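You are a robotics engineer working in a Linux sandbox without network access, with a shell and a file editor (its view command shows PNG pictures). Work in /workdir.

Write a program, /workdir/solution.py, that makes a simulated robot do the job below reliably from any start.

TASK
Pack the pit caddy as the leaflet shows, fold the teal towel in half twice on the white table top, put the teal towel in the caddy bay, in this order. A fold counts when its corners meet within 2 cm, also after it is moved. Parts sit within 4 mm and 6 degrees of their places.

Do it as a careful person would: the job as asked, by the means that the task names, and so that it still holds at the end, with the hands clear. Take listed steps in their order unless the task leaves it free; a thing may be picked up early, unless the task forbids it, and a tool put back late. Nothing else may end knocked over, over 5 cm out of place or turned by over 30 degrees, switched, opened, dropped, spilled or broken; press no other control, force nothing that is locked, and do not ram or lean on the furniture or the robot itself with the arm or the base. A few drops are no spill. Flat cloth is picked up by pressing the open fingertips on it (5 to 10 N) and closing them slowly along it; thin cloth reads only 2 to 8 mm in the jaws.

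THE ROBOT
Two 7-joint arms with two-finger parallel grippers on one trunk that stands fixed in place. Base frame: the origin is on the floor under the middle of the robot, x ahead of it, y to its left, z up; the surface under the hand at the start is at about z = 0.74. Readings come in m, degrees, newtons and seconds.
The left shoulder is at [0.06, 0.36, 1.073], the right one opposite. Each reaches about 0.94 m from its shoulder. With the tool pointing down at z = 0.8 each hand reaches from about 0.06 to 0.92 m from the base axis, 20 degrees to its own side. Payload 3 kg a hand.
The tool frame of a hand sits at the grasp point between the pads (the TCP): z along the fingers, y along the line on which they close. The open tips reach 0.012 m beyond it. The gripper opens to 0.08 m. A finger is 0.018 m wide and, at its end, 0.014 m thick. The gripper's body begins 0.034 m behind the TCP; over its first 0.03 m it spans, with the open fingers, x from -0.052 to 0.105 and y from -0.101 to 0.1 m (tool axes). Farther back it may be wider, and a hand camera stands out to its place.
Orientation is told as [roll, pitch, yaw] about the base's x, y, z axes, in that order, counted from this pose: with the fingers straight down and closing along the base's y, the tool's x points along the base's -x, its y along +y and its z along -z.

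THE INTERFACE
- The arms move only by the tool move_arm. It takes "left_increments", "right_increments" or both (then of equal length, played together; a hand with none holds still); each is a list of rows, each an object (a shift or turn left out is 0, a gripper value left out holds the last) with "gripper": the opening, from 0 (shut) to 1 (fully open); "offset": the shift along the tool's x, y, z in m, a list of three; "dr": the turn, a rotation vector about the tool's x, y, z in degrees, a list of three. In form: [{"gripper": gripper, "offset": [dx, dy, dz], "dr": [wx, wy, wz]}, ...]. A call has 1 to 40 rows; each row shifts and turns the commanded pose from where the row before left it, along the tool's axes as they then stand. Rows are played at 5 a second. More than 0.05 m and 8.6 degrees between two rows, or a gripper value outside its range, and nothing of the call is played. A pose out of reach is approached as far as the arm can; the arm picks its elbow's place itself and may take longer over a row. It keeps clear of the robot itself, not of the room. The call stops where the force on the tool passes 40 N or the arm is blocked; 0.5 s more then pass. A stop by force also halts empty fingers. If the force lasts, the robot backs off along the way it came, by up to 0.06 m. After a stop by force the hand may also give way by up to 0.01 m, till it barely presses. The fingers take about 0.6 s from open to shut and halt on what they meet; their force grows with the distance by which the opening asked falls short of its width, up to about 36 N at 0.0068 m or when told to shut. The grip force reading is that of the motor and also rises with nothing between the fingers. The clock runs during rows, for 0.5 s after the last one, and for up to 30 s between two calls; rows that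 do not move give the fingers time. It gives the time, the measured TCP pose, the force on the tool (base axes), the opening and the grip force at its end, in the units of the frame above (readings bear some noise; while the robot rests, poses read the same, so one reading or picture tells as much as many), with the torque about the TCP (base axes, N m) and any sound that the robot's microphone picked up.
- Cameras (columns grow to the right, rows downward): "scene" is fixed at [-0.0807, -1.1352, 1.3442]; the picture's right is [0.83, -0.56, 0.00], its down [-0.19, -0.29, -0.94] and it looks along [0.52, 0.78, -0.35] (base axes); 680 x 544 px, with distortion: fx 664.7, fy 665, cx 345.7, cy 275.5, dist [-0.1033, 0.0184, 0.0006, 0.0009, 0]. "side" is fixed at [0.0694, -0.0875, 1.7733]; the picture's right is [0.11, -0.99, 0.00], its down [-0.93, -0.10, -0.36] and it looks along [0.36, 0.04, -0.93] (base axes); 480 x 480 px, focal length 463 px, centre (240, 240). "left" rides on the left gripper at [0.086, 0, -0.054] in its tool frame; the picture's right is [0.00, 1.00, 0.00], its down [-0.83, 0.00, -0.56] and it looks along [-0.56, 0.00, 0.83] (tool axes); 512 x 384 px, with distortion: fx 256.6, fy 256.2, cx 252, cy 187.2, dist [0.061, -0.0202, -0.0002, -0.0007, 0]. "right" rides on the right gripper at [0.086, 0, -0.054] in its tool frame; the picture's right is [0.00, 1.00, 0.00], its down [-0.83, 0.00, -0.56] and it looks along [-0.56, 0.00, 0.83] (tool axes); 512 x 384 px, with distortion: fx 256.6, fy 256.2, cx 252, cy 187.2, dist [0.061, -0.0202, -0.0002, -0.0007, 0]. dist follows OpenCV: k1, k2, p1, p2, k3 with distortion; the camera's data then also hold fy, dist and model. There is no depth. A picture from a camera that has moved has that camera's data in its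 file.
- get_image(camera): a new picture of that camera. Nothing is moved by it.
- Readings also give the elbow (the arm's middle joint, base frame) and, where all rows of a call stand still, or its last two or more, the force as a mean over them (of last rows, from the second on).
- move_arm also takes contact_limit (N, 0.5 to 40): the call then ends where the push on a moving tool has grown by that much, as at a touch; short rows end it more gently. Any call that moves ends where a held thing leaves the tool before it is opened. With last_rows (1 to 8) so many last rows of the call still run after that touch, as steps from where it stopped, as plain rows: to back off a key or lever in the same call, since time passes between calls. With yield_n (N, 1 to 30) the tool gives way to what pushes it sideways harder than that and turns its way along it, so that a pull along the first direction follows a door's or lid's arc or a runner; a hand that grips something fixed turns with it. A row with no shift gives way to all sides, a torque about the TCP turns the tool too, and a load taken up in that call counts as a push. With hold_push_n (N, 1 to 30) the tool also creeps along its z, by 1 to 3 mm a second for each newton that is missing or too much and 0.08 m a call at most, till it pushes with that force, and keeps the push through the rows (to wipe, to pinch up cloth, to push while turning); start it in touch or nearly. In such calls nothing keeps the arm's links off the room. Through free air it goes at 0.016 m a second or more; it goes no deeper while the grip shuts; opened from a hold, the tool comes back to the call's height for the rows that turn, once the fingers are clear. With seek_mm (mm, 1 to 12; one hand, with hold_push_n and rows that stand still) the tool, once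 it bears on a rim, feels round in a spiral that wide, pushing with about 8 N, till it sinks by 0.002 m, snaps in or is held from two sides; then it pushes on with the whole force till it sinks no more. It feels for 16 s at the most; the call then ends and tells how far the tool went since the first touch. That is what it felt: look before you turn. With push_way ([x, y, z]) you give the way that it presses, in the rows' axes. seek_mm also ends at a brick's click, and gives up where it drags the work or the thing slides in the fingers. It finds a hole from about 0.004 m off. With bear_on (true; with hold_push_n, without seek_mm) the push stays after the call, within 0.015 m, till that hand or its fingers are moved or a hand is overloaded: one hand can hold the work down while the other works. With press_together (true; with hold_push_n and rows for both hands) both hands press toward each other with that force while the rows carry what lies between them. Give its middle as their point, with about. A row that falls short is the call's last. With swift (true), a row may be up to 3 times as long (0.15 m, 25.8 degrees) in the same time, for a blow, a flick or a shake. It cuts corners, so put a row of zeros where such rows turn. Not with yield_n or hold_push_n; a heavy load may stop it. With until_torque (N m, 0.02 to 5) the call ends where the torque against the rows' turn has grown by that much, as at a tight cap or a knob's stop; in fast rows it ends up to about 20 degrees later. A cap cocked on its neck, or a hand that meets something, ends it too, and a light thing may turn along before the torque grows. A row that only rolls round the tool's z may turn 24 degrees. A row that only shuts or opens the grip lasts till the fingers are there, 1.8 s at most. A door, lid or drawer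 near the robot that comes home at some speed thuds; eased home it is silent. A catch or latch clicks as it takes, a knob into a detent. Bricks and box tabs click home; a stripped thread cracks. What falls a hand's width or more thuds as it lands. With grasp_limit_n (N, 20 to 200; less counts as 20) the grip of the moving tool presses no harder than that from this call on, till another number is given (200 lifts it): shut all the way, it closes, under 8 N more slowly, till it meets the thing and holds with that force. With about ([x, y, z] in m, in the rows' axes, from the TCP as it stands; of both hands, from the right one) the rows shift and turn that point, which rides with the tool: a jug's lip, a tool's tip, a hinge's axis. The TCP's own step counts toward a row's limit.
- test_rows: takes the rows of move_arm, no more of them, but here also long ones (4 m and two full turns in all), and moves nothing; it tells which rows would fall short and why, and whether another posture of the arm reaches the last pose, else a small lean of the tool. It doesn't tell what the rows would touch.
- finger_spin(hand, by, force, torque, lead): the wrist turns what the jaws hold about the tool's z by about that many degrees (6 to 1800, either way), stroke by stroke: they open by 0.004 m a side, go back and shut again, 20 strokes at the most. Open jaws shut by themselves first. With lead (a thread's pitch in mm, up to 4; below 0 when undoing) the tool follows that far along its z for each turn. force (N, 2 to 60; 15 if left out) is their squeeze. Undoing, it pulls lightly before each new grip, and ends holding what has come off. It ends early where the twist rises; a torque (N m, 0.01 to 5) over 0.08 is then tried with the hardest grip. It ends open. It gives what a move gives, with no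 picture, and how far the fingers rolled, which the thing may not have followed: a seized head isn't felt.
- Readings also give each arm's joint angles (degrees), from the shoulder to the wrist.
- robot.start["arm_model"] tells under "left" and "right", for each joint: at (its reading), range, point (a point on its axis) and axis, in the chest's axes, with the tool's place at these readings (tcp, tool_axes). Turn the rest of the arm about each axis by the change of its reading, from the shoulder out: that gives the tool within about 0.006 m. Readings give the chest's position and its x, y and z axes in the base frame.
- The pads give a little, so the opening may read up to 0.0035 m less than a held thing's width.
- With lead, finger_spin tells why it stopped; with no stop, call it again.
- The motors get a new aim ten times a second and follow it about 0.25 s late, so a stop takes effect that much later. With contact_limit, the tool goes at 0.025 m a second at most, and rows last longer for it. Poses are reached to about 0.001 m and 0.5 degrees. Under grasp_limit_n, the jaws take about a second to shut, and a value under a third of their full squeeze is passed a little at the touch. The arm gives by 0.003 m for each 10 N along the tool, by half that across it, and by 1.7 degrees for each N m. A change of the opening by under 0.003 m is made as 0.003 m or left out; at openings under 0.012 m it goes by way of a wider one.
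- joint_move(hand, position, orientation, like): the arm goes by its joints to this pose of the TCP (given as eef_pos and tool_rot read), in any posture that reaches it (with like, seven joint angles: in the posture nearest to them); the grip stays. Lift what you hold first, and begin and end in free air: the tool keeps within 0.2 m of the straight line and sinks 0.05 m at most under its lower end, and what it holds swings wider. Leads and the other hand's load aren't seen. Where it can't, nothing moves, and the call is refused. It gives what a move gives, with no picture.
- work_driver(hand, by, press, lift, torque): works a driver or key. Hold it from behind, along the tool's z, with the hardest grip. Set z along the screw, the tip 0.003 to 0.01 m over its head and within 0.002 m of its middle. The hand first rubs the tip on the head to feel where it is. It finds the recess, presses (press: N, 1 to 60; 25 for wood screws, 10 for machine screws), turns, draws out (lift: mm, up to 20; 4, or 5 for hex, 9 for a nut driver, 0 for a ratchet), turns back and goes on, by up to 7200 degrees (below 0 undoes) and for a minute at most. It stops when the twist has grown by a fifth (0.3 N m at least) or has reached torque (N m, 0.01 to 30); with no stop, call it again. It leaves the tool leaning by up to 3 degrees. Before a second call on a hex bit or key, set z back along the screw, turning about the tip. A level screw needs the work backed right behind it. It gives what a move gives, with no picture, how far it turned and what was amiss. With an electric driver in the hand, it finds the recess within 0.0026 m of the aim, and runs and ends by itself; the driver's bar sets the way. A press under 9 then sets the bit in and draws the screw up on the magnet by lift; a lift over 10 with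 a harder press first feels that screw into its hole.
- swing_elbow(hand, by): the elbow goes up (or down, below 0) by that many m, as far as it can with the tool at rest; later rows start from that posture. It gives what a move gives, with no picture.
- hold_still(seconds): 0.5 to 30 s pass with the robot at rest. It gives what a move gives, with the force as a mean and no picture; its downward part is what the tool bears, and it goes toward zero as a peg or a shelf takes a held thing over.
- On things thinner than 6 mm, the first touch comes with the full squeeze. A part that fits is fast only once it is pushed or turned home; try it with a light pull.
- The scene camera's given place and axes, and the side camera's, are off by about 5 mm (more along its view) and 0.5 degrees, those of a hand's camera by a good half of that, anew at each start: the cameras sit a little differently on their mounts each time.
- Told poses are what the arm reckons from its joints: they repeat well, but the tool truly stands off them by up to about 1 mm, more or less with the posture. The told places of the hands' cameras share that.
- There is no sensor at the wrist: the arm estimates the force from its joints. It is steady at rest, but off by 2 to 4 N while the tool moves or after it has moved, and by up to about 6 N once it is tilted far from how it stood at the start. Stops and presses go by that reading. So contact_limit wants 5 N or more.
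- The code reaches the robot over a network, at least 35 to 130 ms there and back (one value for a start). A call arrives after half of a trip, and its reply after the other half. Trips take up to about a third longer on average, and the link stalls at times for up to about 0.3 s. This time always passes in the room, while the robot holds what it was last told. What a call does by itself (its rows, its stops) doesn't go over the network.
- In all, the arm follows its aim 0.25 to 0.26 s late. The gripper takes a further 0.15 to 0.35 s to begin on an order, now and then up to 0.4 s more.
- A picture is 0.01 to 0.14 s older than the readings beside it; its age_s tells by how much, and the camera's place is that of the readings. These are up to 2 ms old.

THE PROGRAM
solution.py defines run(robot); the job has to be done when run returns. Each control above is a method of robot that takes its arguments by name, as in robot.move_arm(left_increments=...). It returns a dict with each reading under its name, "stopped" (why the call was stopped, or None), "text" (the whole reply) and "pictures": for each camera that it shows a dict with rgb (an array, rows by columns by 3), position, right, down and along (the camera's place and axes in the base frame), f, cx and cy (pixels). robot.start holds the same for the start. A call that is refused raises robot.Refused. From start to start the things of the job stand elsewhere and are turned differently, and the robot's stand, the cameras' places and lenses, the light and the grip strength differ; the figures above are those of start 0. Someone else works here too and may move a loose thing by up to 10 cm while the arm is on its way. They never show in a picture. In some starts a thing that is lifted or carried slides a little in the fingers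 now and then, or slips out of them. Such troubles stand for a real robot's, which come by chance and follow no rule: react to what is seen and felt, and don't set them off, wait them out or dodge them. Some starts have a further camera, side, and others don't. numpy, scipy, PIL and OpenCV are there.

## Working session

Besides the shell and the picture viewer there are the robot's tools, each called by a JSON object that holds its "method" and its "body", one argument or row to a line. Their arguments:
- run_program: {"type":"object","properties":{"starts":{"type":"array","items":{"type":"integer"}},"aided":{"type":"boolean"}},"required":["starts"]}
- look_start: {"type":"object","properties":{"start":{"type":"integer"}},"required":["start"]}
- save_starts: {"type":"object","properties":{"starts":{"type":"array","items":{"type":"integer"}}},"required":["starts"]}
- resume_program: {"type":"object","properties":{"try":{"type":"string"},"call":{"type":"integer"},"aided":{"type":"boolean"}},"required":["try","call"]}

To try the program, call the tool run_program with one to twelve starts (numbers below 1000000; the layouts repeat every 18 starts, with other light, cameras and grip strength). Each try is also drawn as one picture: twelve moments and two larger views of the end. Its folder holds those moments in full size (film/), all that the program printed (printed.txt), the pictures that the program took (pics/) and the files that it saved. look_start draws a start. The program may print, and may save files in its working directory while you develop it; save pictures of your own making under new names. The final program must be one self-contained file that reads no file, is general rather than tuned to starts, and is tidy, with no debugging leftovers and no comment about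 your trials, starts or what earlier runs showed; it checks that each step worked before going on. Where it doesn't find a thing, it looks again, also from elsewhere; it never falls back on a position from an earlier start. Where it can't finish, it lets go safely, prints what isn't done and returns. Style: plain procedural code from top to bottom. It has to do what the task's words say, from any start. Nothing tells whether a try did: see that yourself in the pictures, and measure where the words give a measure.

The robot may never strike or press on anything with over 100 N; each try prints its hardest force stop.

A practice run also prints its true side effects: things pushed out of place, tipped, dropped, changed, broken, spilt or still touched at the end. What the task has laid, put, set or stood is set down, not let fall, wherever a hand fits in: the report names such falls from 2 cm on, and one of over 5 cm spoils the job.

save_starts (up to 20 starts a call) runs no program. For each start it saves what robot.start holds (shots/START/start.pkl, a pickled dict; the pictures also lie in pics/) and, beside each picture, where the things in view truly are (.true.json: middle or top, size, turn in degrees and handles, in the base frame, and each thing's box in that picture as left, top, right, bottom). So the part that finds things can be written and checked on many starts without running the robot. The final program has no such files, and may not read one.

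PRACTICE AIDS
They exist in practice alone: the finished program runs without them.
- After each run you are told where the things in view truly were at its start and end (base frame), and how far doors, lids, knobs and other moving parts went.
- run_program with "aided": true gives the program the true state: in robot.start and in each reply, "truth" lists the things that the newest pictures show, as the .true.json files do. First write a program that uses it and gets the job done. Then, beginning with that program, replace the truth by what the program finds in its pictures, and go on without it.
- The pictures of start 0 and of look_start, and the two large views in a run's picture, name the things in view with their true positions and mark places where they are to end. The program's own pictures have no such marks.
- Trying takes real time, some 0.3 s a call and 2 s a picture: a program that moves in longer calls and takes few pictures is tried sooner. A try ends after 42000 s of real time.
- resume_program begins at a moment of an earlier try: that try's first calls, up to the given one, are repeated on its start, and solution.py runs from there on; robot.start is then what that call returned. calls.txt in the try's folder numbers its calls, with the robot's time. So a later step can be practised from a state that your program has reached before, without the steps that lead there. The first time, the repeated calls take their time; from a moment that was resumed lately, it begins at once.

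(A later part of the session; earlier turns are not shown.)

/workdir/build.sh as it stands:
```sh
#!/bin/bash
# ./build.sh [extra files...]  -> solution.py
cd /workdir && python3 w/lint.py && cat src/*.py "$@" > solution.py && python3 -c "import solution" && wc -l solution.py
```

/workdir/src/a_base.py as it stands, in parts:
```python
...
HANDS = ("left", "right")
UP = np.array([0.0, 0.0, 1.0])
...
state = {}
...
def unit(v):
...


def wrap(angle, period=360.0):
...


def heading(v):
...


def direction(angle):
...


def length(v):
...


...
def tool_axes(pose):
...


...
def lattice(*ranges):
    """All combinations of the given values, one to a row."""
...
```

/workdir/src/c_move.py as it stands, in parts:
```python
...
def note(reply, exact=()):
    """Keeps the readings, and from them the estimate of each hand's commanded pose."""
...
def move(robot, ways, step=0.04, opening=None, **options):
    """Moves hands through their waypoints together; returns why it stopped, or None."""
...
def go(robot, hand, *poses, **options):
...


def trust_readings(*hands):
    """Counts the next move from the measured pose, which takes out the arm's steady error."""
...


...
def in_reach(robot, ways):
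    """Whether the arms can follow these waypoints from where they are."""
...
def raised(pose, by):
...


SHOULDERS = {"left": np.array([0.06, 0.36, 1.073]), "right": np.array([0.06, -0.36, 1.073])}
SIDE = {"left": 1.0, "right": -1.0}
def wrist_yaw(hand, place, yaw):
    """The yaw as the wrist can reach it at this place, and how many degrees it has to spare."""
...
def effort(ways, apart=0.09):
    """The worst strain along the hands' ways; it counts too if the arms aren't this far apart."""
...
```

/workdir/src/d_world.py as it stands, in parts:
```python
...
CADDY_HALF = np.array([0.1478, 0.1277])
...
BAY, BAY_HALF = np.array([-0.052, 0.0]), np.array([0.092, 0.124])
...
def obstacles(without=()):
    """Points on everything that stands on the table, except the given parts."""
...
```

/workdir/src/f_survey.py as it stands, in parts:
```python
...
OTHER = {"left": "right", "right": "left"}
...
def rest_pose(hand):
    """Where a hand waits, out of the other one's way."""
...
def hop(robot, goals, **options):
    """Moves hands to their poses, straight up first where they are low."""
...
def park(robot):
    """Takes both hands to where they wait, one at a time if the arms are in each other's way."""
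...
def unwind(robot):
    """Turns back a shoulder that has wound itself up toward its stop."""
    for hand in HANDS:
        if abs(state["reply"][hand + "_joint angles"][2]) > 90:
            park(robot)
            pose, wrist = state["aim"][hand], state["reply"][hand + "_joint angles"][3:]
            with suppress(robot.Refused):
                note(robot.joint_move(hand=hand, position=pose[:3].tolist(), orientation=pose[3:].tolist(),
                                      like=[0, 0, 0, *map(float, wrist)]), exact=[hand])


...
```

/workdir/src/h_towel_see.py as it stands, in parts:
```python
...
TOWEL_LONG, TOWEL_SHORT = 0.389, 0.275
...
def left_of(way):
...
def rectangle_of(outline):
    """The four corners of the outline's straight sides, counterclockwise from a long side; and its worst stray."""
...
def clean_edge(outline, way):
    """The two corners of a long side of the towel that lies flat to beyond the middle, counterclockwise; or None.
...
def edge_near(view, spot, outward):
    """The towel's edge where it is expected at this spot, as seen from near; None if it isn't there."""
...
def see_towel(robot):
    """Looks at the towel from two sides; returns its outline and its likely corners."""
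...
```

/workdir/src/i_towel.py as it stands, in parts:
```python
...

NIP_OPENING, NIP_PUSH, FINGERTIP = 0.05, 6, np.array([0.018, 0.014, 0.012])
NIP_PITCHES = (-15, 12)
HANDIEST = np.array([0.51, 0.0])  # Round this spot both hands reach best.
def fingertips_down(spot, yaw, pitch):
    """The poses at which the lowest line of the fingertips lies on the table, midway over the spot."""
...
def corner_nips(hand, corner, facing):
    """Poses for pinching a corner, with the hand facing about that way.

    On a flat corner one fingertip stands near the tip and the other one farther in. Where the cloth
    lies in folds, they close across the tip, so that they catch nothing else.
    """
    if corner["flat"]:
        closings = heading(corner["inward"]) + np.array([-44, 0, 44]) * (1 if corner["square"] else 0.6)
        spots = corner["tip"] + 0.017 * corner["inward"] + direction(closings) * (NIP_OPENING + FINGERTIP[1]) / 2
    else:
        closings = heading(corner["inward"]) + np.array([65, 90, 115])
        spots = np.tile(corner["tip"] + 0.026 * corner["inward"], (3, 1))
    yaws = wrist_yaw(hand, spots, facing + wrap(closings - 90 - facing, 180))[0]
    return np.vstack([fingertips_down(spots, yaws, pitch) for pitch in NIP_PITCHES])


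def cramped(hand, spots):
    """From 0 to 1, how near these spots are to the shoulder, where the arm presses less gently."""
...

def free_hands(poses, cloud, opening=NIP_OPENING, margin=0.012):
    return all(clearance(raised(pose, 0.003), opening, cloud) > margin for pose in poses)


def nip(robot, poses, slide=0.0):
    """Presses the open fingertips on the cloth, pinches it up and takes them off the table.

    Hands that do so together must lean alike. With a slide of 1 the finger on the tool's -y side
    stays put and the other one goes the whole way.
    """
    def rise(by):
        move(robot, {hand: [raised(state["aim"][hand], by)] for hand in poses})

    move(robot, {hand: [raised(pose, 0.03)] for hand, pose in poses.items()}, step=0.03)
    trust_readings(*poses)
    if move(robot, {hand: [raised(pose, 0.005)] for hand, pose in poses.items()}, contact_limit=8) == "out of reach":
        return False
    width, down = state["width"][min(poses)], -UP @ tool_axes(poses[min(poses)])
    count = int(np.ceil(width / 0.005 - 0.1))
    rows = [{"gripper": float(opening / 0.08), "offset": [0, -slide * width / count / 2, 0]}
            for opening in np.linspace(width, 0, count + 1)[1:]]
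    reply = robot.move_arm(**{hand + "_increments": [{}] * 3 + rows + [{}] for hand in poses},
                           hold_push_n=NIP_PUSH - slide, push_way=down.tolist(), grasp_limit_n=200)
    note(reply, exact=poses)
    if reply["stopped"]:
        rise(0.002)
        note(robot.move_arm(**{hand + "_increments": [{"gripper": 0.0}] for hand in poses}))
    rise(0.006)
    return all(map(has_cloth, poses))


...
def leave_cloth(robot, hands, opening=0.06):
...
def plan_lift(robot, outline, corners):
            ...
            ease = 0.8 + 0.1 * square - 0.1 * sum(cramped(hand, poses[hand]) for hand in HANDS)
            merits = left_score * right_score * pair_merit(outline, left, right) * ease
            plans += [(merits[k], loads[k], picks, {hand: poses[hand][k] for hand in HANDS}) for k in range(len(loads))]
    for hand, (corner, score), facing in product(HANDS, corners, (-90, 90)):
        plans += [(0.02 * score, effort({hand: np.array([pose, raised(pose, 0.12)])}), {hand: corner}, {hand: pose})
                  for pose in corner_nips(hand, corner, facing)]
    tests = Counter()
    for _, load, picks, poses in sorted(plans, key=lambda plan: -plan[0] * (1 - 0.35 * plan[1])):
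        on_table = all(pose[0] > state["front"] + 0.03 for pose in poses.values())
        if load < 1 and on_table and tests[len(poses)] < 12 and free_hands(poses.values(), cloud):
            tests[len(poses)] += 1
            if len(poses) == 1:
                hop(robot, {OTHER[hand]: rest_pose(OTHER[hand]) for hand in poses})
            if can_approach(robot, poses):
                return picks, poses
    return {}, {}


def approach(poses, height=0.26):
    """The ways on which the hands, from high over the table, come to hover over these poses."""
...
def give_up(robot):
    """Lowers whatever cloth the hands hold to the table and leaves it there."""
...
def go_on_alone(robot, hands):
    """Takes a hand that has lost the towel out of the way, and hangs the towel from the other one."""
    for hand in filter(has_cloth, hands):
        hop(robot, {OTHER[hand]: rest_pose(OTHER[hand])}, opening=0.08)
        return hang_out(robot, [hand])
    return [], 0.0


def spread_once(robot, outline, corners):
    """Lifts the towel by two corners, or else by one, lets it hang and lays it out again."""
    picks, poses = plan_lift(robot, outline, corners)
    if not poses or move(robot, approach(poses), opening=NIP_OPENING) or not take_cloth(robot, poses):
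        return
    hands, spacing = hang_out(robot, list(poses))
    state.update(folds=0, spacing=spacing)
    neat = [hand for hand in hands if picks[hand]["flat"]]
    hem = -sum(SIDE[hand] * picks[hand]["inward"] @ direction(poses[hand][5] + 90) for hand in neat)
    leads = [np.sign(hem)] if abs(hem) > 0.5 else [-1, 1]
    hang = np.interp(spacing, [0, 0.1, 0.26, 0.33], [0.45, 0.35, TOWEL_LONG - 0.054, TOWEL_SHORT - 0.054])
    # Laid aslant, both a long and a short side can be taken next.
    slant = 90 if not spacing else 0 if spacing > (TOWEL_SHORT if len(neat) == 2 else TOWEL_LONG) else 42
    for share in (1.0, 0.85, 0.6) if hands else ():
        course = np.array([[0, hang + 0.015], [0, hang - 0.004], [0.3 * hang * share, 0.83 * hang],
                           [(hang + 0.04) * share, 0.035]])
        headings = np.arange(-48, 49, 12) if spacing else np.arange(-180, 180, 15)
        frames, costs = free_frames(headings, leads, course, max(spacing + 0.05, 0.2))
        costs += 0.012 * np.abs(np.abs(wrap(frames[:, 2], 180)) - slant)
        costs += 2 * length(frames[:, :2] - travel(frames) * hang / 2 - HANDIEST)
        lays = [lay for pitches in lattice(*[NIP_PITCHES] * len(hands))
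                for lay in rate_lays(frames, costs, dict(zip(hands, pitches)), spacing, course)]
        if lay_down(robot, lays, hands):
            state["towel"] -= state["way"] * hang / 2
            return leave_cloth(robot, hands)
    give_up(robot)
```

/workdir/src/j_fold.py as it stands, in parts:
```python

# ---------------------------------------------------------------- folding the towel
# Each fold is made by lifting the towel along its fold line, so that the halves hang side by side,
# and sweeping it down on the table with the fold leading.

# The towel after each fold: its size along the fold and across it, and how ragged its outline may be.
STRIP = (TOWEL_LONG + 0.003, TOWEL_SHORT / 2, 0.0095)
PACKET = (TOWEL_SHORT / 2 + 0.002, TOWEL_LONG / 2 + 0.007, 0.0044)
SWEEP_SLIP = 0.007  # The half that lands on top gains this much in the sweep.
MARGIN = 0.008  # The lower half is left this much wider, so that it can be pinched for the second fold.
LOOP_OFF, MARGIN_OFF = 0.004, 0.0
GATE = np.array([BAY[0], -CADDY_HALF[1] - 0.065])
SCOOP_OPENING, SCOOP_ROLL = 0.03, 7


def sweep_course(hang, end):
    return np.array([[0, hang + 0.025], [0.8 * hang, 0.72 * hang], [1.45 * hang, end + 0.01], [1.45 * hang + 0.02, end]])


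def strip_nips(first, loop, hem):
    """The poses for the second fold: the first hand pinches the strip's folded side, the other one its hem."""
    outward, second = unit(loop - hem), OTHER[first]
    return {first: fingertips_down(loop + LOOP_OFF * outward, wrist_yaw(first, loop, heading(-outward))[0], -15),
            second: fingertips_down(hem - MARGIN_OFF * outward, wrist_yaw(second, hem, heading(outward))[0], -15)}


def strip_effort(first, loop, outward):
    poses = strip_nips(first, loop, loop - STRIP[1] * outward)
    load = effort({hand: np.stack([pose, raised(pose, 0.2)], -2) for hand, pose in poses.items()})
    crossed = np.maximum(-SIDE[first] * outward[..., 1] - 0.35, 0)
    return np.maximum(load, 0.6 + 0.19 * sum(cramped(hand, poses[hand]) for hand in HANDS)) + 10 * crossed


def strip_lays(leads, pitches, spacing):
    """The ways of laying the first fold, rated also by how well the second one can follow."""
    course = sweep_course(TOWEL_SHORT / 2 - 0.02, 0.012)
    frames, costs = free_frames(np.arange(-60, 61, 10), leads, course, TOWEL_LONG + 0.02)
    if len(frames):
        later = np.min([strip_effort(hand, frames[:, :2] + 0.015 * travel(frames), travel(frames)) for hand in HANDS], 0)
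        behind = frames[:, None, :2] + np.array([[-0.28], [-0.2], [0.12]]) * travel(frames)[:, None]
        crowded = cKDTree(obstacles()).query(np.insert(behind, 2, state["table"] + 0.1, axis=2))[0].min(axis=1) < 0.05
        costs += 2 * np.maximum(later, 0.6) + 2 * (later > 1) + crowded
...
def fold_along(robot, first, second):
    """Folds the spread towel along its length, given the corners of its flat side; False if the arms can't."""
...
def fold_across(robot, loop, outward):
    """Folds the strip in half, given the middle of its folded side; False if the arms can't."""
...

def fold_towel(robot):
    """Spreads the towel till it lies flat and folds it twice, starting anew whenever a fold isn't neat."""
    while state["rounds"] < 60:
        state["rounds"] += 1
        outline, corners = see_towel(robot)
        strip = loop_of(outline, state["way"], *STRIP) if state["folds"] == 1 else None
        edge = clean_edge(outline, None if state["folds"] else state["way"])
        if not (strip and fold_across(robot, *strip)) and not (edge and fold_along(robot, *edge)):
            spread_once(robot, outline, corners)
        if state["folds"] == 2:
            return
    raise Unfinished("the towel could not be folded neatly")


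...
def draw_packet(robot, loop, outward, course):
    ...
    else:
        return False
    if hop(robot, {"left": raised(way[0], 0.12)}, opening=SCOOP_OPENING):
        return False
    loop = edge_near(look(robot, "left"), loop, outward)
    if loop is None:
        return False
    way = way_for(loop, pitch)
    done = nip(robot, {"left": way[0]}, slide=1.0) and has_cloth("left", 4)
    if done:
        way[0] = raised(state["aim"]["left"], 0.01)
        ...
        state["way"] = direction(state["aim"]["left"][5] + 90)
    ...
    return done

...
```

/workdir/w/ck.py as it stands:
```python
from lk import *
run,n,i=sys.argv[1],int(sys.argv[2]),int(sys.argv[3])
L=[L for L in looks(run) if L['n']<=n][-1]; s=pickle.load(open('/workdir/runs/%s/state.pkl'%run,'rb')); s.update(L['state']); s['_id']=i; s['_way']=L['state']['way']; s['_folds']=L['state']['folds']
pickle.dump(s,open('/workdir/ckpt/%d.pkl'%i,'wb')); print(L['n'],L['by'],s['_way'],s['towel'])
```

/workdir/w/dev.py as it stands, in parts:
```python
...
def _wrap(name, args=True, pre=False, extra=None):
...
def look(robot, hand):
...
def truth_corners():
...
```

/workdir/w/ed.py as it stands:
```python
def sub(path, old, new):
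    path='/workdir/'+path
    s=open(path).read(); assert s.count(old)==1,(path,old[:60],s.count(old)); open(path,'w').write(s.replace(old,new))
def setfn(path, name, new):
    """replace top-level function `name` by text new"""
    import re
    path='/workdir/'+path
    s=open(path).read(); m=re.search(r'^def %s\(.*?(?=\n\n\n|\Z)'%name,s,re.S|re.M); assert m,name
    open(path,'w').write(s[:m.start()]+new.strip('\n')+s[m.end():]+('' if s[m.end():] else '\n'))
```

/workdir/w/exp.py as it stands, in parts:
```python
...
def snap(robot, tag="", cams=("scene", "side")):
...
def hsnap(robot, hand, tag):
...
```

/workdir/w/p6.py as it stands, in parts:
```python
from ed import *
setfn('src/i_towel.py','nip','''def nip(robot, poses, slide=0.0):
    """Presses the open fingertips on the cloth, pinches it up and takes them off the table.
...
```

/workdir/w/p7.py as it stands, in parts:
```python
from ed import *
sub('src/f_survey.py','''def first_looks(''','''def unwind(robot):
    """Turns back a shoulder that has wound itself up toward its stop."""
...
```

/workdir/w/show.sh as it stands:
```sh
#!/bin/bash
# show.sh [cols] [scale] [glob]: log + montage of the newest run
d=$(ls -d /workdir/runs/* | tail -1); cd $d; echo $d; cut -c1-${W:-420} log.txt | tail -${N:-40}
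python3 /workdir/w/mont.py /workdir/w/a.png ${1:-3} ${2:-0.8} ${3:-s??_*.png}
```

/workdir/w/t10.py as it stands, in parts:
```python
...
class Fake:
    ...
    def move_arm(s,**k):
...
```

```bash
cd /workdir/w; cat > p1.py <<'E'
from ed import *
import re
sub('src/f_survey.py','''    """Turns back a shoulder that has wound itself up toward its stop."""
    for hand in HANDS:
        if abs(state["reply"][hand + "_joint angles"][2]) > 90:
            park(robot)
            pose, wrist = state["aim"][hand], state["reply"][hand + "_joint angles"][3:]
            with suppress(robot.Refused):
                note(robot.joint_move(hand=hand, position=pose[:3].tolist(), orientation=pose[3:].tolist(),
                                      like=[0, 0, 0, *map(float, wrist)]), exact=[hand])''','''    """Turns back a shoulder or a wrist that has wound itself up toward its stop."""
    for hand in HANDS:
        joints, pose = state["reply"][hand + "_joint angles"], rest_pose(hand).tolist()
        if abs(joints[2]) > 90 or abs(joints[4]) > 110:
            park(robot)
            with suppress(robot.Refused):
                note(robot.joint_move(hand=hand, position=pose[:3], orientation=pose[3:], like=[0, 0, 0, 130, 0, 80, 0]),
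                     exact=[hand])''')
sub('src/i_towel.py','''NIP_OPENING, NIP_PUSH, FINGERTIP = 0.05, 6, np.array([0.018, 0.014, 0.012])
''','''NIP_OPENING, NIP_PUSH, FINGERTIP = 0.045, 5.5, np.array([0.018, 0.014, 0.012])
FLAP = 0.038  # A hem is scooped up with one fingertip beside it and the other one this far in.
''')
sub('src/i_towel.py','direction(closings) * (NIP_OPENING + FINGERTIP[1]) / 2','direction(closings) * (FLAP - NIP_OPENING / 2 - 0.012)')
sub('src/i_towel.py','''    On a flat corner one fingertip stands near the tip and the other one farther in. Where the cloth
    lies in folds, they close across the tip, so that they catch nothing else.''','''    A flat corner is scooped up from outside. Where the cloth lies in folds, the fingers close across
    the tip, so that they catch nothing else.''')
setfn('src/i_towel.py','nip','''
def nip(robot, poses, inward=None):
    """Presses the open fingertips on the cloth, pinches it up and takes them off the table.

    Given the way from a hem into the cloth, the inner finger stays put and the outer one goes the whole way.
    """
    def rise(by):
        move(robot, {hand: [raised(state["aim"][hand], by)] for hand in poses})

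    def rows(hand):
        width = state["width"][hand]
        count = int(np.ceil(width / 0.005 - 0.1))
        slide = 0 if inward is None else np.sign(tool_axes(poses[hand])[:2, 1] @ inward) * width / count / 2
        closing = [{"gripper": float(opening / 0.08), "offset": [0, float(slide), 0]}
                   for opening in np.linspace(width, 0, count + 1)[1:]]
        return [{}] * 3 + closing + [{}]

    if move(robot, {hand: [raised(pose, 0.03)] for hand, pose in poses.items()}, step=0.03):
        return False
    trust_readings(*poses)
    if move(robot, {hand: [raised(pose, 0.005)] for hand, pose in poses.items()}, contact_limit=8) == "out of reach":
        return False
    down = unit(sum(-UP @ tool_axes(pose) for pose in poses.values()))
    reply = robot.move_arm(**{hand + "_increments": rows(hand) for hand in poses},
                           hold_push_n=NIP_PUSH, push_way=down.tolist(), grasp_limit_n=200)
    note(reply, exact=poses)
    if reply["stopped"]:
        rise(0.002)
        note(robot.move_arm(**{hand + "_increments": [{"gripper": 0.0}] for hand in poses}))
    rise(0.006)
    return all(map(has_cloth, poses))
''')
setfn('src/i_towel.py','has_cloth','''
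def has_cloth(hand, layers=1):
    """Whether at least so many layers of cloth lie between the fingers."""
    return {1: 0.0007, 4: 0.003}[layers] < state["width"][hand] < 0.03
''')
s=open('/workdir/src/j_fold.py').read()
s='''

# ---------------------------------------------------------------- folding the towel

# The towel after each fold: its size along the fold and across it, and how ragged its outline may be.
STRIP = (TOWEL_LONG + 0.003, TOWEL_SHORT / 2, 0.0095)
PACKET = (TOWEL_SHORT / 2 + 0.002, TOWEL_LONG / 2 + 0.007, 0.0044)
GATE = np.array([BAY[0], -CADDY_HALF[1] - 0.065])
SCOOP_OPENING, SCOOP_ROLL = 0.03, 7


def scoop_pose(edge, inward, yaw, pitch, roll, opening=NIP_OPENING):
    """The pose for scooping up an edge at this spot, rolled so that the outer finger is the lower one."""
    pose = fingertips_down(edge + inward * (opening / 2 - NIP_OPENING + FLAP), yaw, pitch)
    pose[2] += np.radians(roll) * (opening / 2 + FINGERTIP[2])
    pose[3] = roll * np.sign(direction(yaw + 90) @ inward)
    return pose


def fold_way(hand, grip):
    """The poses on which a hand scoops up a corner and carries it in an arch onto its partner."""
    corner, partner = grip["corners"] + grip["aside"]
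    onward, reach = unit(partner - corner), length(partner - corner) - 2 * FLAP
    yaw = wrist_yaw(hand, corner, grip["facing"])[0]
    shares, heights = np.array([[0.2, 0.5, 0.78, 1.0], [0.3, 0.475, 0.3, 0.0]])
    arch = fingertips_down(corner + np.outer(FLAP + shares * reach, onward), yaw, grip["pitch"])
    arch[:, 2] += np.maximum(heights * reach, 0.004 + 0.004 * grip["layers"])
    return np.vstack([scoop_pose(corner, onward, yaw, grip["pitch"], 3 * (grip["layers"] - 1)), arch])


def corner_near(view, corner, outward, aside):
    """A corner as seen from near, given the ways out over its hem and in along it; None if it isn't there."""
    hem, side = edge_near(view, corner + 0.025 * aside, outward), edge_near(view, corner - 0.025 * outward, -aside)
    if hem is None or side is None:
        return None
    return hem + side - corner + 0.025 * (outward - aside)


def fold_over(robot, plans):
    """Makes a fold by the easiest of these plans, each a grip for every hand that takes part.

    Returns False if the arms can do none of them.
    """
    def ways_of(plan):
        return {hand: fold_way(hand, grip) for hand, grip in plan.items()}

    def load(plan):
        return max(effort(ways_of(plan)), 0.5) + 0.2 * sum(cramped(hand, plan[hand]["corners"][0]) for hand in plan)

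    def measure(end):
        for hand, grip in plan.items():
            corners = grip["corners"]
            seen = corner_near(look(robot, hand), corners[end], unit(corners[end] - corners[1 - end]), unit(grip["aside"]))
            corners[end] = corners[end] if seen is None else seen

    cloud = obstacles()
    for plan in sorted(plans, key=load):
        ways = ways_of(plan)
        if effort(ways) < 1.1 and all(can_nip(hand, way[0]) and free_hands(way, cloud) for hand, way in ways.items()):
            make_way(robot, plan)
            lead_in = approach({hand: way[0] for hand, way in ways.items()})
            if effort(lead_in) < 1.2 and in_reach(robot, {hand: [*lead_in[hand], *ways[hand]] for hand in plan}):
                break
    else:
        return False
    if move(robot, lead_in, opening=NIP_OPENING):
        return True
    measure(0)
    corner, partner = np.mean([grip["corners"] for grip in plan.values()], axis=0)
    if (nip(robot, {hand: way[0] for hand, way in ways_of(plan).items()}, partner - corner)
            and not move(robot, {hand: way[1:-1] for hand, way in ways_of(plan).items()}, step=0.014)):
        measure(1)
        move(robot, {hand: way[-1:] for hand, way in ways_of(plan).items()}, step=0.014)
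        state.update(folds=plan[min(plan)]["layers"], way=unit(corner - partner))
        let_down(robot, plan)
    else:
        give_up(robot)
    return True


def let_down(robot, plan):
    leave_cloth(robot, list(plan), 0.08)


def first_folds(corners):
    """The plans for folding the flat towel along its length, given its corners counterclockwise from a long side."""
    plans = []
    for ends, pitches in product(([[0, 3], [1, 2]], [[3, 0], [2, 1]]), lattice(NIP_PITCHES, NIP_PITCHES)):
        pairs = sorted(corners[ends], key=lambda pair: -pair[0, 1])
        across = unit(np.sum(pairs[1] - pairs[0], axis=0))
        plans.append({hand: {"corners": pair, "aside": 0.012 * SIDE[hand] * across, "facing": heading(SIDE[hand] * across),
                             "pitch": pitch, "layers": 1} for hand, pair, pitch in zip(HANDS, pairs, pitches)})
    return plans


def second_folds(free, across):
    """The plans for folding the strip away from the caddy, given its free corners and the way to its folded side."""
    pair = free[np.argsort(-free[:, 1])]
    return [{hand: {"corners": pair.copy(), "aside": 0.045 * across, "facing": wrap(heading(across), 180),
                    "pitch": pitch, "layers": 2}} for hand, pitch in product(HANDS, NIP_PITCHES)]


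'''+s[s.index('def fold_towel'):]
s=s.replace('nip(robot, {"left": way[0]}, slide=1.0)','nip(robot, {"left": way[0]}, -outward)')
s=s.replace('''        edge = clean_edge(outline, None if state["folds"] else state["way"])
        if not (strip and fold_across(robot, *strip)) and not (edge and fold_along(robot, *edge)):''','''        if not (strip and fold_over(robot, second_folds(*strip))) and not fold_over(robot, first_folds(outline)):''')
open('/workdir/src/j_fold.py','w').write(s)
sub('src/i_towel.py','''def free_hands(''','''def can_nip(hand, pose):
    return pose[0] > state["front"] + 0.03 and length(pose[:2] - SHOULDERS[hand][:2]) > 0.34


def make_way(robot, hands):
    """Takes the other hand to its resting place if only one is to work."""
    if len(hands) == 1:
        hop(robot, {OTHER[hand]: rest_pose(OTHER[hand]) for hand in hands}, opening=0.08)


def free_hands(''')
sub('src/i_towel.py','''        on_table = all(pose[0] > state["front"] + 0.03 for pose in poses.values())
        if load < 1 and on_table and tests[len(poses)] < 12 and free_hands(poses.values(), cloud):
            tests[len(poses)] += 1
            if len(poses) == 1:
                hop(robot, {OTHER[hand]: rest_pose(OTHER[hand]) for hand in poses})
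''','''        handy = load < 1 and all(can_nip(hand, pose) for hand, pose in poses.items())
        if handy and tests[len(poses)] < 12 and free_hands(poses.values(), cloud):
            tests[len(poses)] += 1
            make_way(robot, poses)
''')
sub('src/i_towel.py','''        hop(robot, {OTHER[hand]: rest_pose(OTHER[hand])}, opening=0.08)
        return hang_out''','''        make_way(robot, [hand])
        return hang_out''')
sub('src/i_towel.py','''[0.45, 0.35, TOWEL_LONG - 0.054, TOWEL_SHORT - 0.054])''','''[0.45, 0.35, TOWEL_LONG - FLAP, TOWEL_SHORT - FLAP])''')
sub('src/i_towel.py','''[(hang + 0.04) * share, 0.035]])''','''[(hang + 0.035) * share, 0.012 if len(neat) == 2 else 0.03]])''')
E
python3 p1.py; cd ..; cat >> w/dev.py <<'E'
_wrap("fold_over", args=False, pre=True); _wrap("corner_near")
E
cat > w/e1.py <<'E'

CKPT = 127
def tc(robot):
    robot.get_image(camera="scene"); return truth_corners()
def gaps(robot, tag):
    c = tc(robot); w = state["way"]; f = lambda d: np.round(np.r_[-d[:2] @ w, d[:2] @ left_of(w), d[2]] * 1000)
    print(tag, "1-0", f(c[1] - c[0]), "2-3", f(c[2] - c[3]), "3-0", f(c[3] - c[0]), "z", np.round((c[:, 2] - .74) * 1000), list(state["width"].values())); return c
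def pics(robot, tag, hands=HANDS):
    for h in hands: hsnap(robot, h, tag)
def let_down(robot, plan):
    gaps(robot, "down"); low = {h: state["aim"][h].copy() for h in plan}; on = np.r_[-state["way"], 0, 0, 0, 0]
    note(robot.move_arm(**{h + "_increments": [{"gripper": 1.0}] for h in plan})); gaps(robot, "open"); pics(robot, "open", plan)
    move(robot, {h: [low[h] + on * .075] for h in plan}, step=.01); gaps(robot, "wiped")
    leave_cloth(robot, list(plan), .08); gaps(robot, "left"); pics(robot, "left", plan)
def experiment(robot):
    state.update(way=state["_way"], folds=state["_folds"])
    spread_once(robot, *see_towel(robot))
    o, _ = see_towel(robot); gaps(robot, "flat"); assert fold_over(robot, first_folds(rectangle_of(o)[0]))
    o, _ = see_towel(robot); c = rectangle_of(o)[0]; free = c[np.argsort(c @ state["way"])[:2]]; n = left_of(unit(free[1] - free[0]))
    assert fold_over(robot, second_folds(free, n * np.sign(n @ state["way"])))
    see_towel(robot)
E
./build.sh w/dev.py w/exp.py w/e1.py
```

```text
dup []
undefined set() shadow {('likeness', 'product'), ('sight_lines', 'flat'), ('project', 'flat'), ('seat_goal', 'lift'), ('straight_run', 'run'), ('fill_seat', 'lift'), ('finger_mask', 'block'), ('add', 'shift')}
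unused ['on_level', 'clean_edge'] long lines 8
2364 solution.py
```

{"method": "resume_program", "body": {
  "try": "064_start27",
  "call": 484,
  "aided": true
}}

```text
start 27: the program ran to its end; ended at 881 s after 102 calls; force stops 0; side effects: none; picture: runs/071_start27/film.png
truly, at the start (base frame, m): white dish wheel middle [0.271, 0.147, 0.752], turned -86.0 degrees; white dish wheel middle [0.394, 0.13, 0.752], turned -109.0 degrees; white dish wheel middle [0.595, 0.062, 0.752], turned -1.0 degrees; white dish wheel middle [0.485, 0.068, 0.752], turned -14.0 degrees; red oil bottle middle [0.324, 0.05, 0.784], turned 107.0 degrees; yellow oil bottle middle [0.343, -0.082, 0.784], turned -135.0 degrees; green oil bottle middle [0.599, 0.227, 0.784], turned -31.0 degrees; purple oil bottle middle [0.398, 0.052, 0.784], turned -70.0 degrees; short race pack middle [0.519, -0.044, 0.788], turned -52.0 degrees; short race pack middle [0.424, -0.026, 0.788], turned -128.0 degrees; teal towel middle [0.687, -0.143, 0.761], its own corners [[0.659, -0.113, 0.741], [0.605, -0.196, 0.743], [0.79, -0.18, 0.741], [0.752, -0.027, 0.754]], 25% lying open; white table top top [0.55, -0.1, 0.74], turned -90.0 degrees; caddy bay top [0.358, 0.33, 0.744], turned -90.0 degrees; pit caddy middle [0.41, 0.33, 0.799], turned -90.0 degrees; leaflet middle [0.736, 0.327, 0.873], turned -90.0 degrees
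truly, at the end (base frame, m): white dish wheel middle [0.503, 0.417, 0.806], turned -85.0 degrees; white dish wheel middle [0.503, 0.418, 0.831], turned 103.0 degrees; white dish wheel middle [0.503, 0.418, 0.781], turned 159.0 degrees; white dish wheel middle [0.503, 0.418, 0.756], turned -143.0 degrees; red oil bottle middle [0.477, 0.358, 0.788], turned 37.0 degrees; yellow oil bottle middle [0.529, 0.358, 0.788], turned 171.0 degrees; green oil bottle middle [0.478, 0.228, 0.788], turned -1.0 degrees; purple oil bottle middle [0.529, 0.228, 0.788], turned -104.0 degrees; short race pack middle [0.503, 0.272, 0.792], turned -90.0 degrees; short race pack middle [0.503, 0.314, 0.792], turned -90.0 degrees; teal towel middle [0.554, -0.23, 0.746], its own corners [[0.597, -0.357, 0.742], [0.589, -0.342, 0.754], [0.575, -0.32, 0.751], [0.455, -0.219, 0.741]], 32% lying open; white table top top [0.55, -0.1, 0.74], turned -90.0 degrees; caddy bay top [0.357, 0.33, 0.744], turned -90.0 degrees; yellow club t-shirt middle [0.425, -0.458, 0.776], its own corners (two of the hem, then the upper outer ends) [[0.346, -0.458, 0.742], [0.417, -0.447, 0.742], [0.472, -0.55, 0.741], [0.37, -0.375, 0.741]], the middle of its top edge [0.506, -0.47, 0.745], 19% lying open
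flat 1-0 [-248.   22.   -1.] 2-3 [-272.   12.    5.] 3-0 [ 26. 391.   0.] z [2. 1. 7. 2.] [0.0801, 0.0795]
down 1-0 [-39.   5.  10.] 2-3 [-39. -13.  20.] 3-0 [ -2. 393.  -1.] z [ 3. 13. 22.  2.] [0.0031, 0.0022]
open 1-0 [-48.  17.   9.] 2-3 [-32. -25.  26.] 3-0 [ -0. 390.   0.] z [ 2. 11. 28.  2.] [0.0801, 0.0801]
wiped 1-0 [-20.  25.  22.] 2-3 [ 5. -3.  0.] 3-0 [ -1. 391.  -1.] z [ 2. 24.  1.  1.] [0.0801, 0.0801]
left 1-0 [-7. 18. 14.] 2-3 [ 5. -3.  0.] 3-0 [ -1. 391.  -1.] z [ 2. 16.  1.  1.] [0.0801, 0.0801]
down 1-0 [-17.  -4.  12.] 2-3 [149. -18.  15.] 3-0 [-195.   22.   -1.] z [ 2. 14. 16.  1.] [0.0801, 0.0028]
open 1-0 [-17.  -4.  12.] 2-3 [141. -24.   9.] 3-0 [-197.   22.   -1.] z [ 2. 14. 10.  1.] [0.0801, 0.0798]
wiped 1-0 [-17.  -3.  12.] 2-3 [154. -29.  10.] 3-0 [-197.   22.   -1.] z [ 2. 14. 11.  1.] [0.0801, 0.0798]
left 1-0 [-17.  -3.  12.] 2-3 [154. -29.  10.] 3-0 [-197.   22.   -1.] z [ 2. 14. 11.  1.] [0.0801, 0.0798]
```

```bash
cd /workdir; grep -E "STOP|nip|corner_near|TEXT|short|TRUE" runs/071_start27/log.txt | cut -c1-200; N=0 w/show.sh 4 0.7
```

```text
  10  746.0 TRUE [ 0.409 -0.288  0.741  0.631 -0.246  0.741  0.549  0.126  0.757  0.344  0.099  0.741] [0.226 0.381 0.207 0.392 0.437 0.449]
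  17  762.5  nip  {left:[  0.5339   0.1149   0.7536   0.      12.     -40.475 ]} -> True {left:0.0022,right:0.0451} 
  21  775.4  nip  {right:[  0.6076  -0.2306   0.7539   0.     -15.     102.8252]} -> True {left:0.0022,right:0.0022} 
  24  781.8   STOP stopped in row 9 (left hand): touch; the commanded pose now lies on the row's line, as far along as the tool got [] [l, [0.4811 0.1025 1.1394], [ 2.  -2.  -0.7], 0.0022] [r, [ 0.481
  37  805.1 TRUE [ 0.599 -0.362  0.742  0.787 -0.198  0.741  0.561  0.109  0.747  0.348 -0.061  0.742] [0.249 0.381 0.273 0.392 0.473 0.46 ]
  42  810.1  corner_near view42l [0.5594 0.1079] [0.7834 0.6216] [ 0.6137 -0.7895] -> [0.5582 0.112 ] 
  43  810.1  corner_near view43r [ 0.7894 -0.2035] [0.7706 0.6373] [-0.6137  0.7895] -> [ 0.7903 -0.1989] 
  47  818.1  nip  {left:[  0.557    0.0883   0.7539  -0.     -15.     -52.1424],right:[  0.775   -0.2044   0.7536   0.      12.     127.8576]} [-0.2034 -0.1692] -> True {left:0.0031,right:0.0022} 
  49  821.6  corner_near view49l [ 0.3468 -0.0608] [-0.7742 -0.633 ] [ 0.6137 -0.7895] -> [ 0.3483 -0.0538] 
  50  821.6  corner_near view50r [ 0.5948 -0.3644] [-0.7631 -0.6463] [-0.6137  0.7895] -> [ 0.598  -0.3604] 
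  69  838.2 TRUE [ 0.597 -0.357  0.742  0.591 -0.339  0.756  0.346 -0.061  0.741  0.348 -0.056  0.741] [0.024 0.371 0.005 0.391 0.388 0.373]
  76  848.7  corner_near view76r [ 0.3411 -0.0577] [-0.6379  0.7701] [0.7701 0.6379] -> [ 0.3439 -0.058 ] 
  81  856.8  nip  {right:[  0.3927  -0.0377   0.7557  -3.     -15.      39.6388]} [ 0.2455 -0.2995] -> True {left:0.0801,right:0.0028} 
  84  863.7  corner_near view84r [ 0.5895 -0.3575] [ 0.634  -0.7734] [0.7701 0.6379] -> [ 0.5933 -0.3575] 
 102  881.2 TRUE [ 0.597 -0.357  0.742  0.589 -0.342  0.754  0.575 -0.32   0.751  0.455 -0.219  0.741] [0.021 0.026 0.157 0.198 0.044 0.182]
/workdir/runs/071_start27
```

View /workdir/w/a.png

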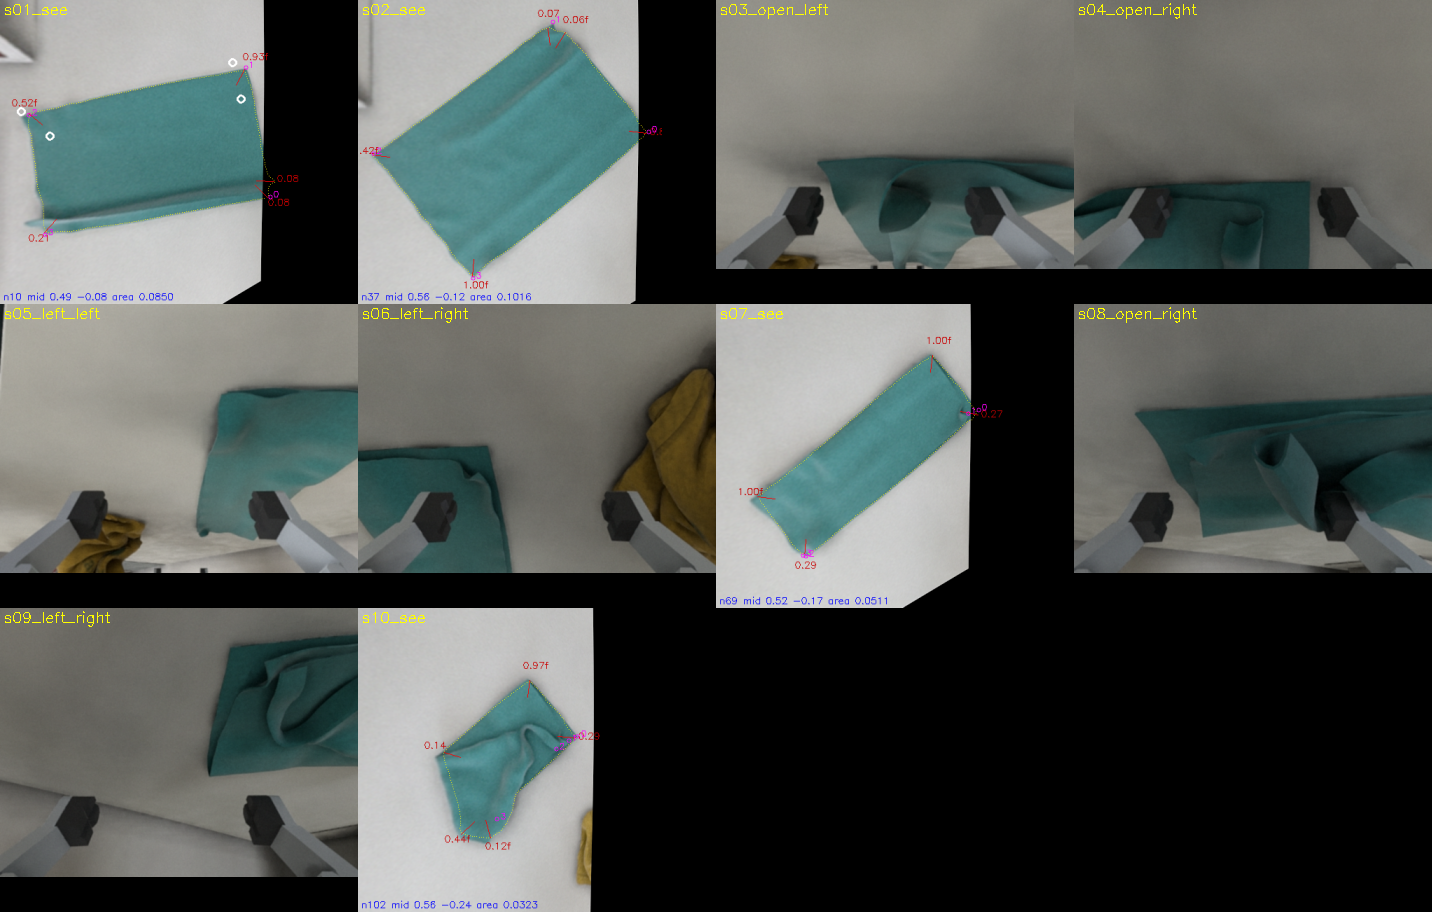

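```bash
cd /workdir
cd w; python3 ck.py 071_start27 69 171; cd ..; python3 - <<'E'
s=open('/workdir/w/e1.py').read()
s=s[:s.index("def let_down")].replace("127","171")+'''
def experiment(robot):
    state.update(way=state["_way"], folds=state["_folds"])
    c = gaps(robot, "strip"); inward = unit((c[3] - c[0])[:2]); n = left_of(inward); n *= np.sign(n @ state["way"])
    h = "right"; make_way(robot, [h]); edge = c[0, :2] + .06 * n; yaw = wrap(heading(n), 180)
    move(robot, approach({h: scoop_pose(edge, inward, yaw, -15, 3.5)}), opening=NIP_OPENING)
    edge = edge_near(hsnap(robot, h, "before"), edge, -inward)
    for k in range(3):
        nip(robot, {h: scoop_pose(edge, inward, yaw, -15, 3.5)}, inward); gaps(robot, "nip"); hsnap(robot, h, "nip")
        if state["width"][h] > .0034: break
        leave_cloth(robot, [h], NIP_OPENING); hsnap(robot, h, "let")
    a = state["aim"][h].copy(); a[3] = 0
    P = lambda s, z: np.r_[a[:2] + inward * s, .754 + z, a[3:]]
    go(robot, h, P(.02, .04), P(.2, .3), P(.2, .37), step=.016); gaps(robot, "hang"); snap(robot, "hang", ("scene",)); hsnap(robot, "left", "hang")
    hang = .351
    go(robot, h, P(.036, .37), step=.02); go(robot, h, P(.036, hang - .004), P(.036 + .3 * hang, .83 * hang), P(.3, .14), step=.014); gaps(robot, "turn"); snap(robot, "turn", ("side",))
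    go(robot, h, P(.2, .14), P(.07, .07), step=.014); c = gaps(robot, "hover"); hsnap(robot, h, "hover")
    goal = (c[2, :2] + c[3, :2]) / 2 + .06 * n + .013 * inward
    go(robot, h, raised(fingertips_down(goal, yaw, -15), .012), step=.014); gaps(robot, "down")
    leave_cloth(robot, [h], .08); gaps(robot, "left"); hsnap(robot, h, "left")
    see_towel(robot)
'''
open('/workdir/w/e1.py','w').write(s)
E
./build.sh w/dev.py w/exp.py w/e1.py | tail -1
```

```text
69 see_towel [0.7688 0.6394] [ 0.5648 -0.1239]
2373 solution.py
```

{"method": "resume_program", "body": {
  "try": "071_start27",
  "call": 553,
  "aided": true
}}

```text
start 27: the program ran to its end; ended at 914 s after 58 calls; force stops 0; side effects: none; picture: runs/072_start27/film.png
truly, at the start (base frame, m): white dish wheel middle [0.271, 0.147, 0.752], turned -86.0 degrees; white dish wheel middle [0.394, 0.13, 0.752], turned -109.0 degrees; white dish wheel middle [0.595, 0.062, 0.752], turned -1.0 degrees; white dish wheel middle [0.485, 0.068, 0.752], turned -14.0 degrees; red oil bottle middle [0.324, 0.05, 0.784], turned 107.0 degrees; yellow oil bottle middle [0.343, -0.082, 0.784], turned -135.0 degrees; green oil bottle middle [0.599, 0.227, 0.784], turned -31.0 degrees; purple oil bottle middle [0.398, 0.052, 0.784], turned -70.0 degrees; short race pack middle [0.519, -0.044, 0.788], turned -52.0 degrees; short race pack middle [0.424, -0.026, 0.788], turned -128.0 degrees; teal towel middle [0.687, -0.143, 0.761], its own corners [[0.659, -0.113, 0.741], [0.605, -0.196, 0.743], [0.79, -0.18, 0.741], [0.752, -0.027, 0.754]], 25% lying open; white table top top [0.55, -0.1, 0.74], turned -90.0 degrees; caddy bay top [0.358, 0.33, 0.744], turned -90.0 degrees; pit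 caddy middle [0.41, 0.33, 0.799], turned -90.0 degrees; leaflet middle [0.736, 0.327, 0.873], turned -90.0 degrees
truly, at the end (base frame, m): white dish wheel middle [0.503, 0.417, 0.806], turned -85.0 degrees; white dish wheel middle [0.503, 0.418, 0.831], turned 103.0 degrees; white dish wheel middle [0.503, 0.418, 0.781], turned 159.0 degrees; white dish wheel middle [0.503, 0.418, 0.756], turned -143.0 degrees; red oil bottle middle [0.477, 0.358, 0.788], turned 37.0 degrees; yellow oil bottle middle [0.529, 0.358, 0.788], turned 171.0 degrees; green oil bottle middle [0.478, 0.228, 0.788], turned -1.0 degrees; purple oil bottle middle [0.529, 0.228, 0.788], turned -104.0 degrees; short race pack middle [0.503, 0.272, 0.792], turned -90.0 degrees; short race pack middle [0.503, 0.314, 0.792], turned -90.0 degrees; teal towel middle [0.515, -0.166, 0.744], its own corners [[0.605, -0.347, 0.746], [0.59, -0.341, 0.755], [0.346, -0.061, 0.741], [0.348, -0.056, 0.741]], 49% lying open; white table top top [0.55, -0.1, 0.74], turned -90.0 degrees; caddy bay top [0.357, 0.33, 0.744], turned -90.0 degrees; yellow club t-shirt middle [0.425, -0.458, 0.776], its own corners (two of the hem, then the upper outer ends) [[0.346, -0.458, 0.742], [0.417, -0.447, 0.742], [0.472, -0.55, 0.741], [0.37, -0.375, 0.741]], the middle of its top edge [0.506, -0.47, 0.745], 19% lying open
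strip 1-0 [-7. 18. 14.] 2-3 [ 5. -3.  0.] 3-0 [ -1. 391.  -1.] z [ 2. 16.  1.  1.] [0.0801, 0.0801]
nip 1-0 [-5. 11. 12.] 2-3 [ 5. -3.  0.] 3-0 [  5. 385.  -1.] z [ 2. 14.  1.  1.] [0.0801, 0.002]
nip 1-0 [ 2. 12.  7.] 2-3 [ 5. -3.  0.] 3-0 [ 10. 378. -15.] z [16. 23.  1.  1.] [0.0801, 0.0031]
nip 1-0 [ 3. 13.  7.] 2-3 [ 5. -3.  0.] 3-0 [  8. 378. -16.] z [17. 24.  1.  1.] [0.0801, 0.0034]
hang 1-0 [ 8. 14.  9.] 2-3 [ 5. -3.  0.] 3-0 [ 12. 388.  -5.] z [ 6. 15.  1.  1.] [0.0801, 0.0451]
turn 1-0 [ 8. 14.  9.] 2-3 [ 5. -3.  0.] 3-0 [ 12. 388.  -5.] z [ 6. 15.  1.  1.] [0.0801, 0.0451]
hover 1-0 [ 8. 14.  9.] 2-3 [ 5. -3.  0.] 3-0 [ 12. 388.  -5.] z [ 6. 15.  1.  1.] [0.0801, 0.0451]
down 1-0 [ 8. 14.  9.] 2-3 [ 5. -3.  0.] 3-0 [ 12. 388.  -5.] z [ 6. 15.  1.  1.] [0.0801, 0.0451]
left 1-0 [ 8. 14.  9.] 2-3 [ 5. -3.  0.] 3-0 [ 12. 388.  -5.] z [ 6. 15.  1.  1.] [0.0801, 0.0801]
```

```bash
cd /workdir; grep -E "STOP|nip|corner_near|TEXT|short|TRUE|Error" runs/072_start27/log.txt | cut -c1-200; N=0 w/show.sh 4 0.7
```

```text
  11  854.1 nip  {right:[  0.638   -0.3036   0.756    3.5    -15.      39.599 ]} [-0.6374  0.7705] -> True {left:0.0801,right:0.002} 
  20  863.7 nip  {right:[  0.638   -0.3036   0.756    3.5    -15.      39.599 ]} [-0.6374  0.7705] -> True {left:0.0801,right:0.0031} 
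  29  873.6 nip  {right:[  0.638   -0.3036   0.756    3.5    -15.      39.599 ]} [-0.6374  0.7705] -> True {left:0.0801,right:0.0034} 
  58  914.2 TRUE [ 0.605 -0.347  0.746  0.59  -0.341  0.755  0.346 -0.061  0.741  0.348 -0.056  0.741] [0.018 0.372 0.005 0.388 0.386 0.374]
/workdir/runs/072_start27
```

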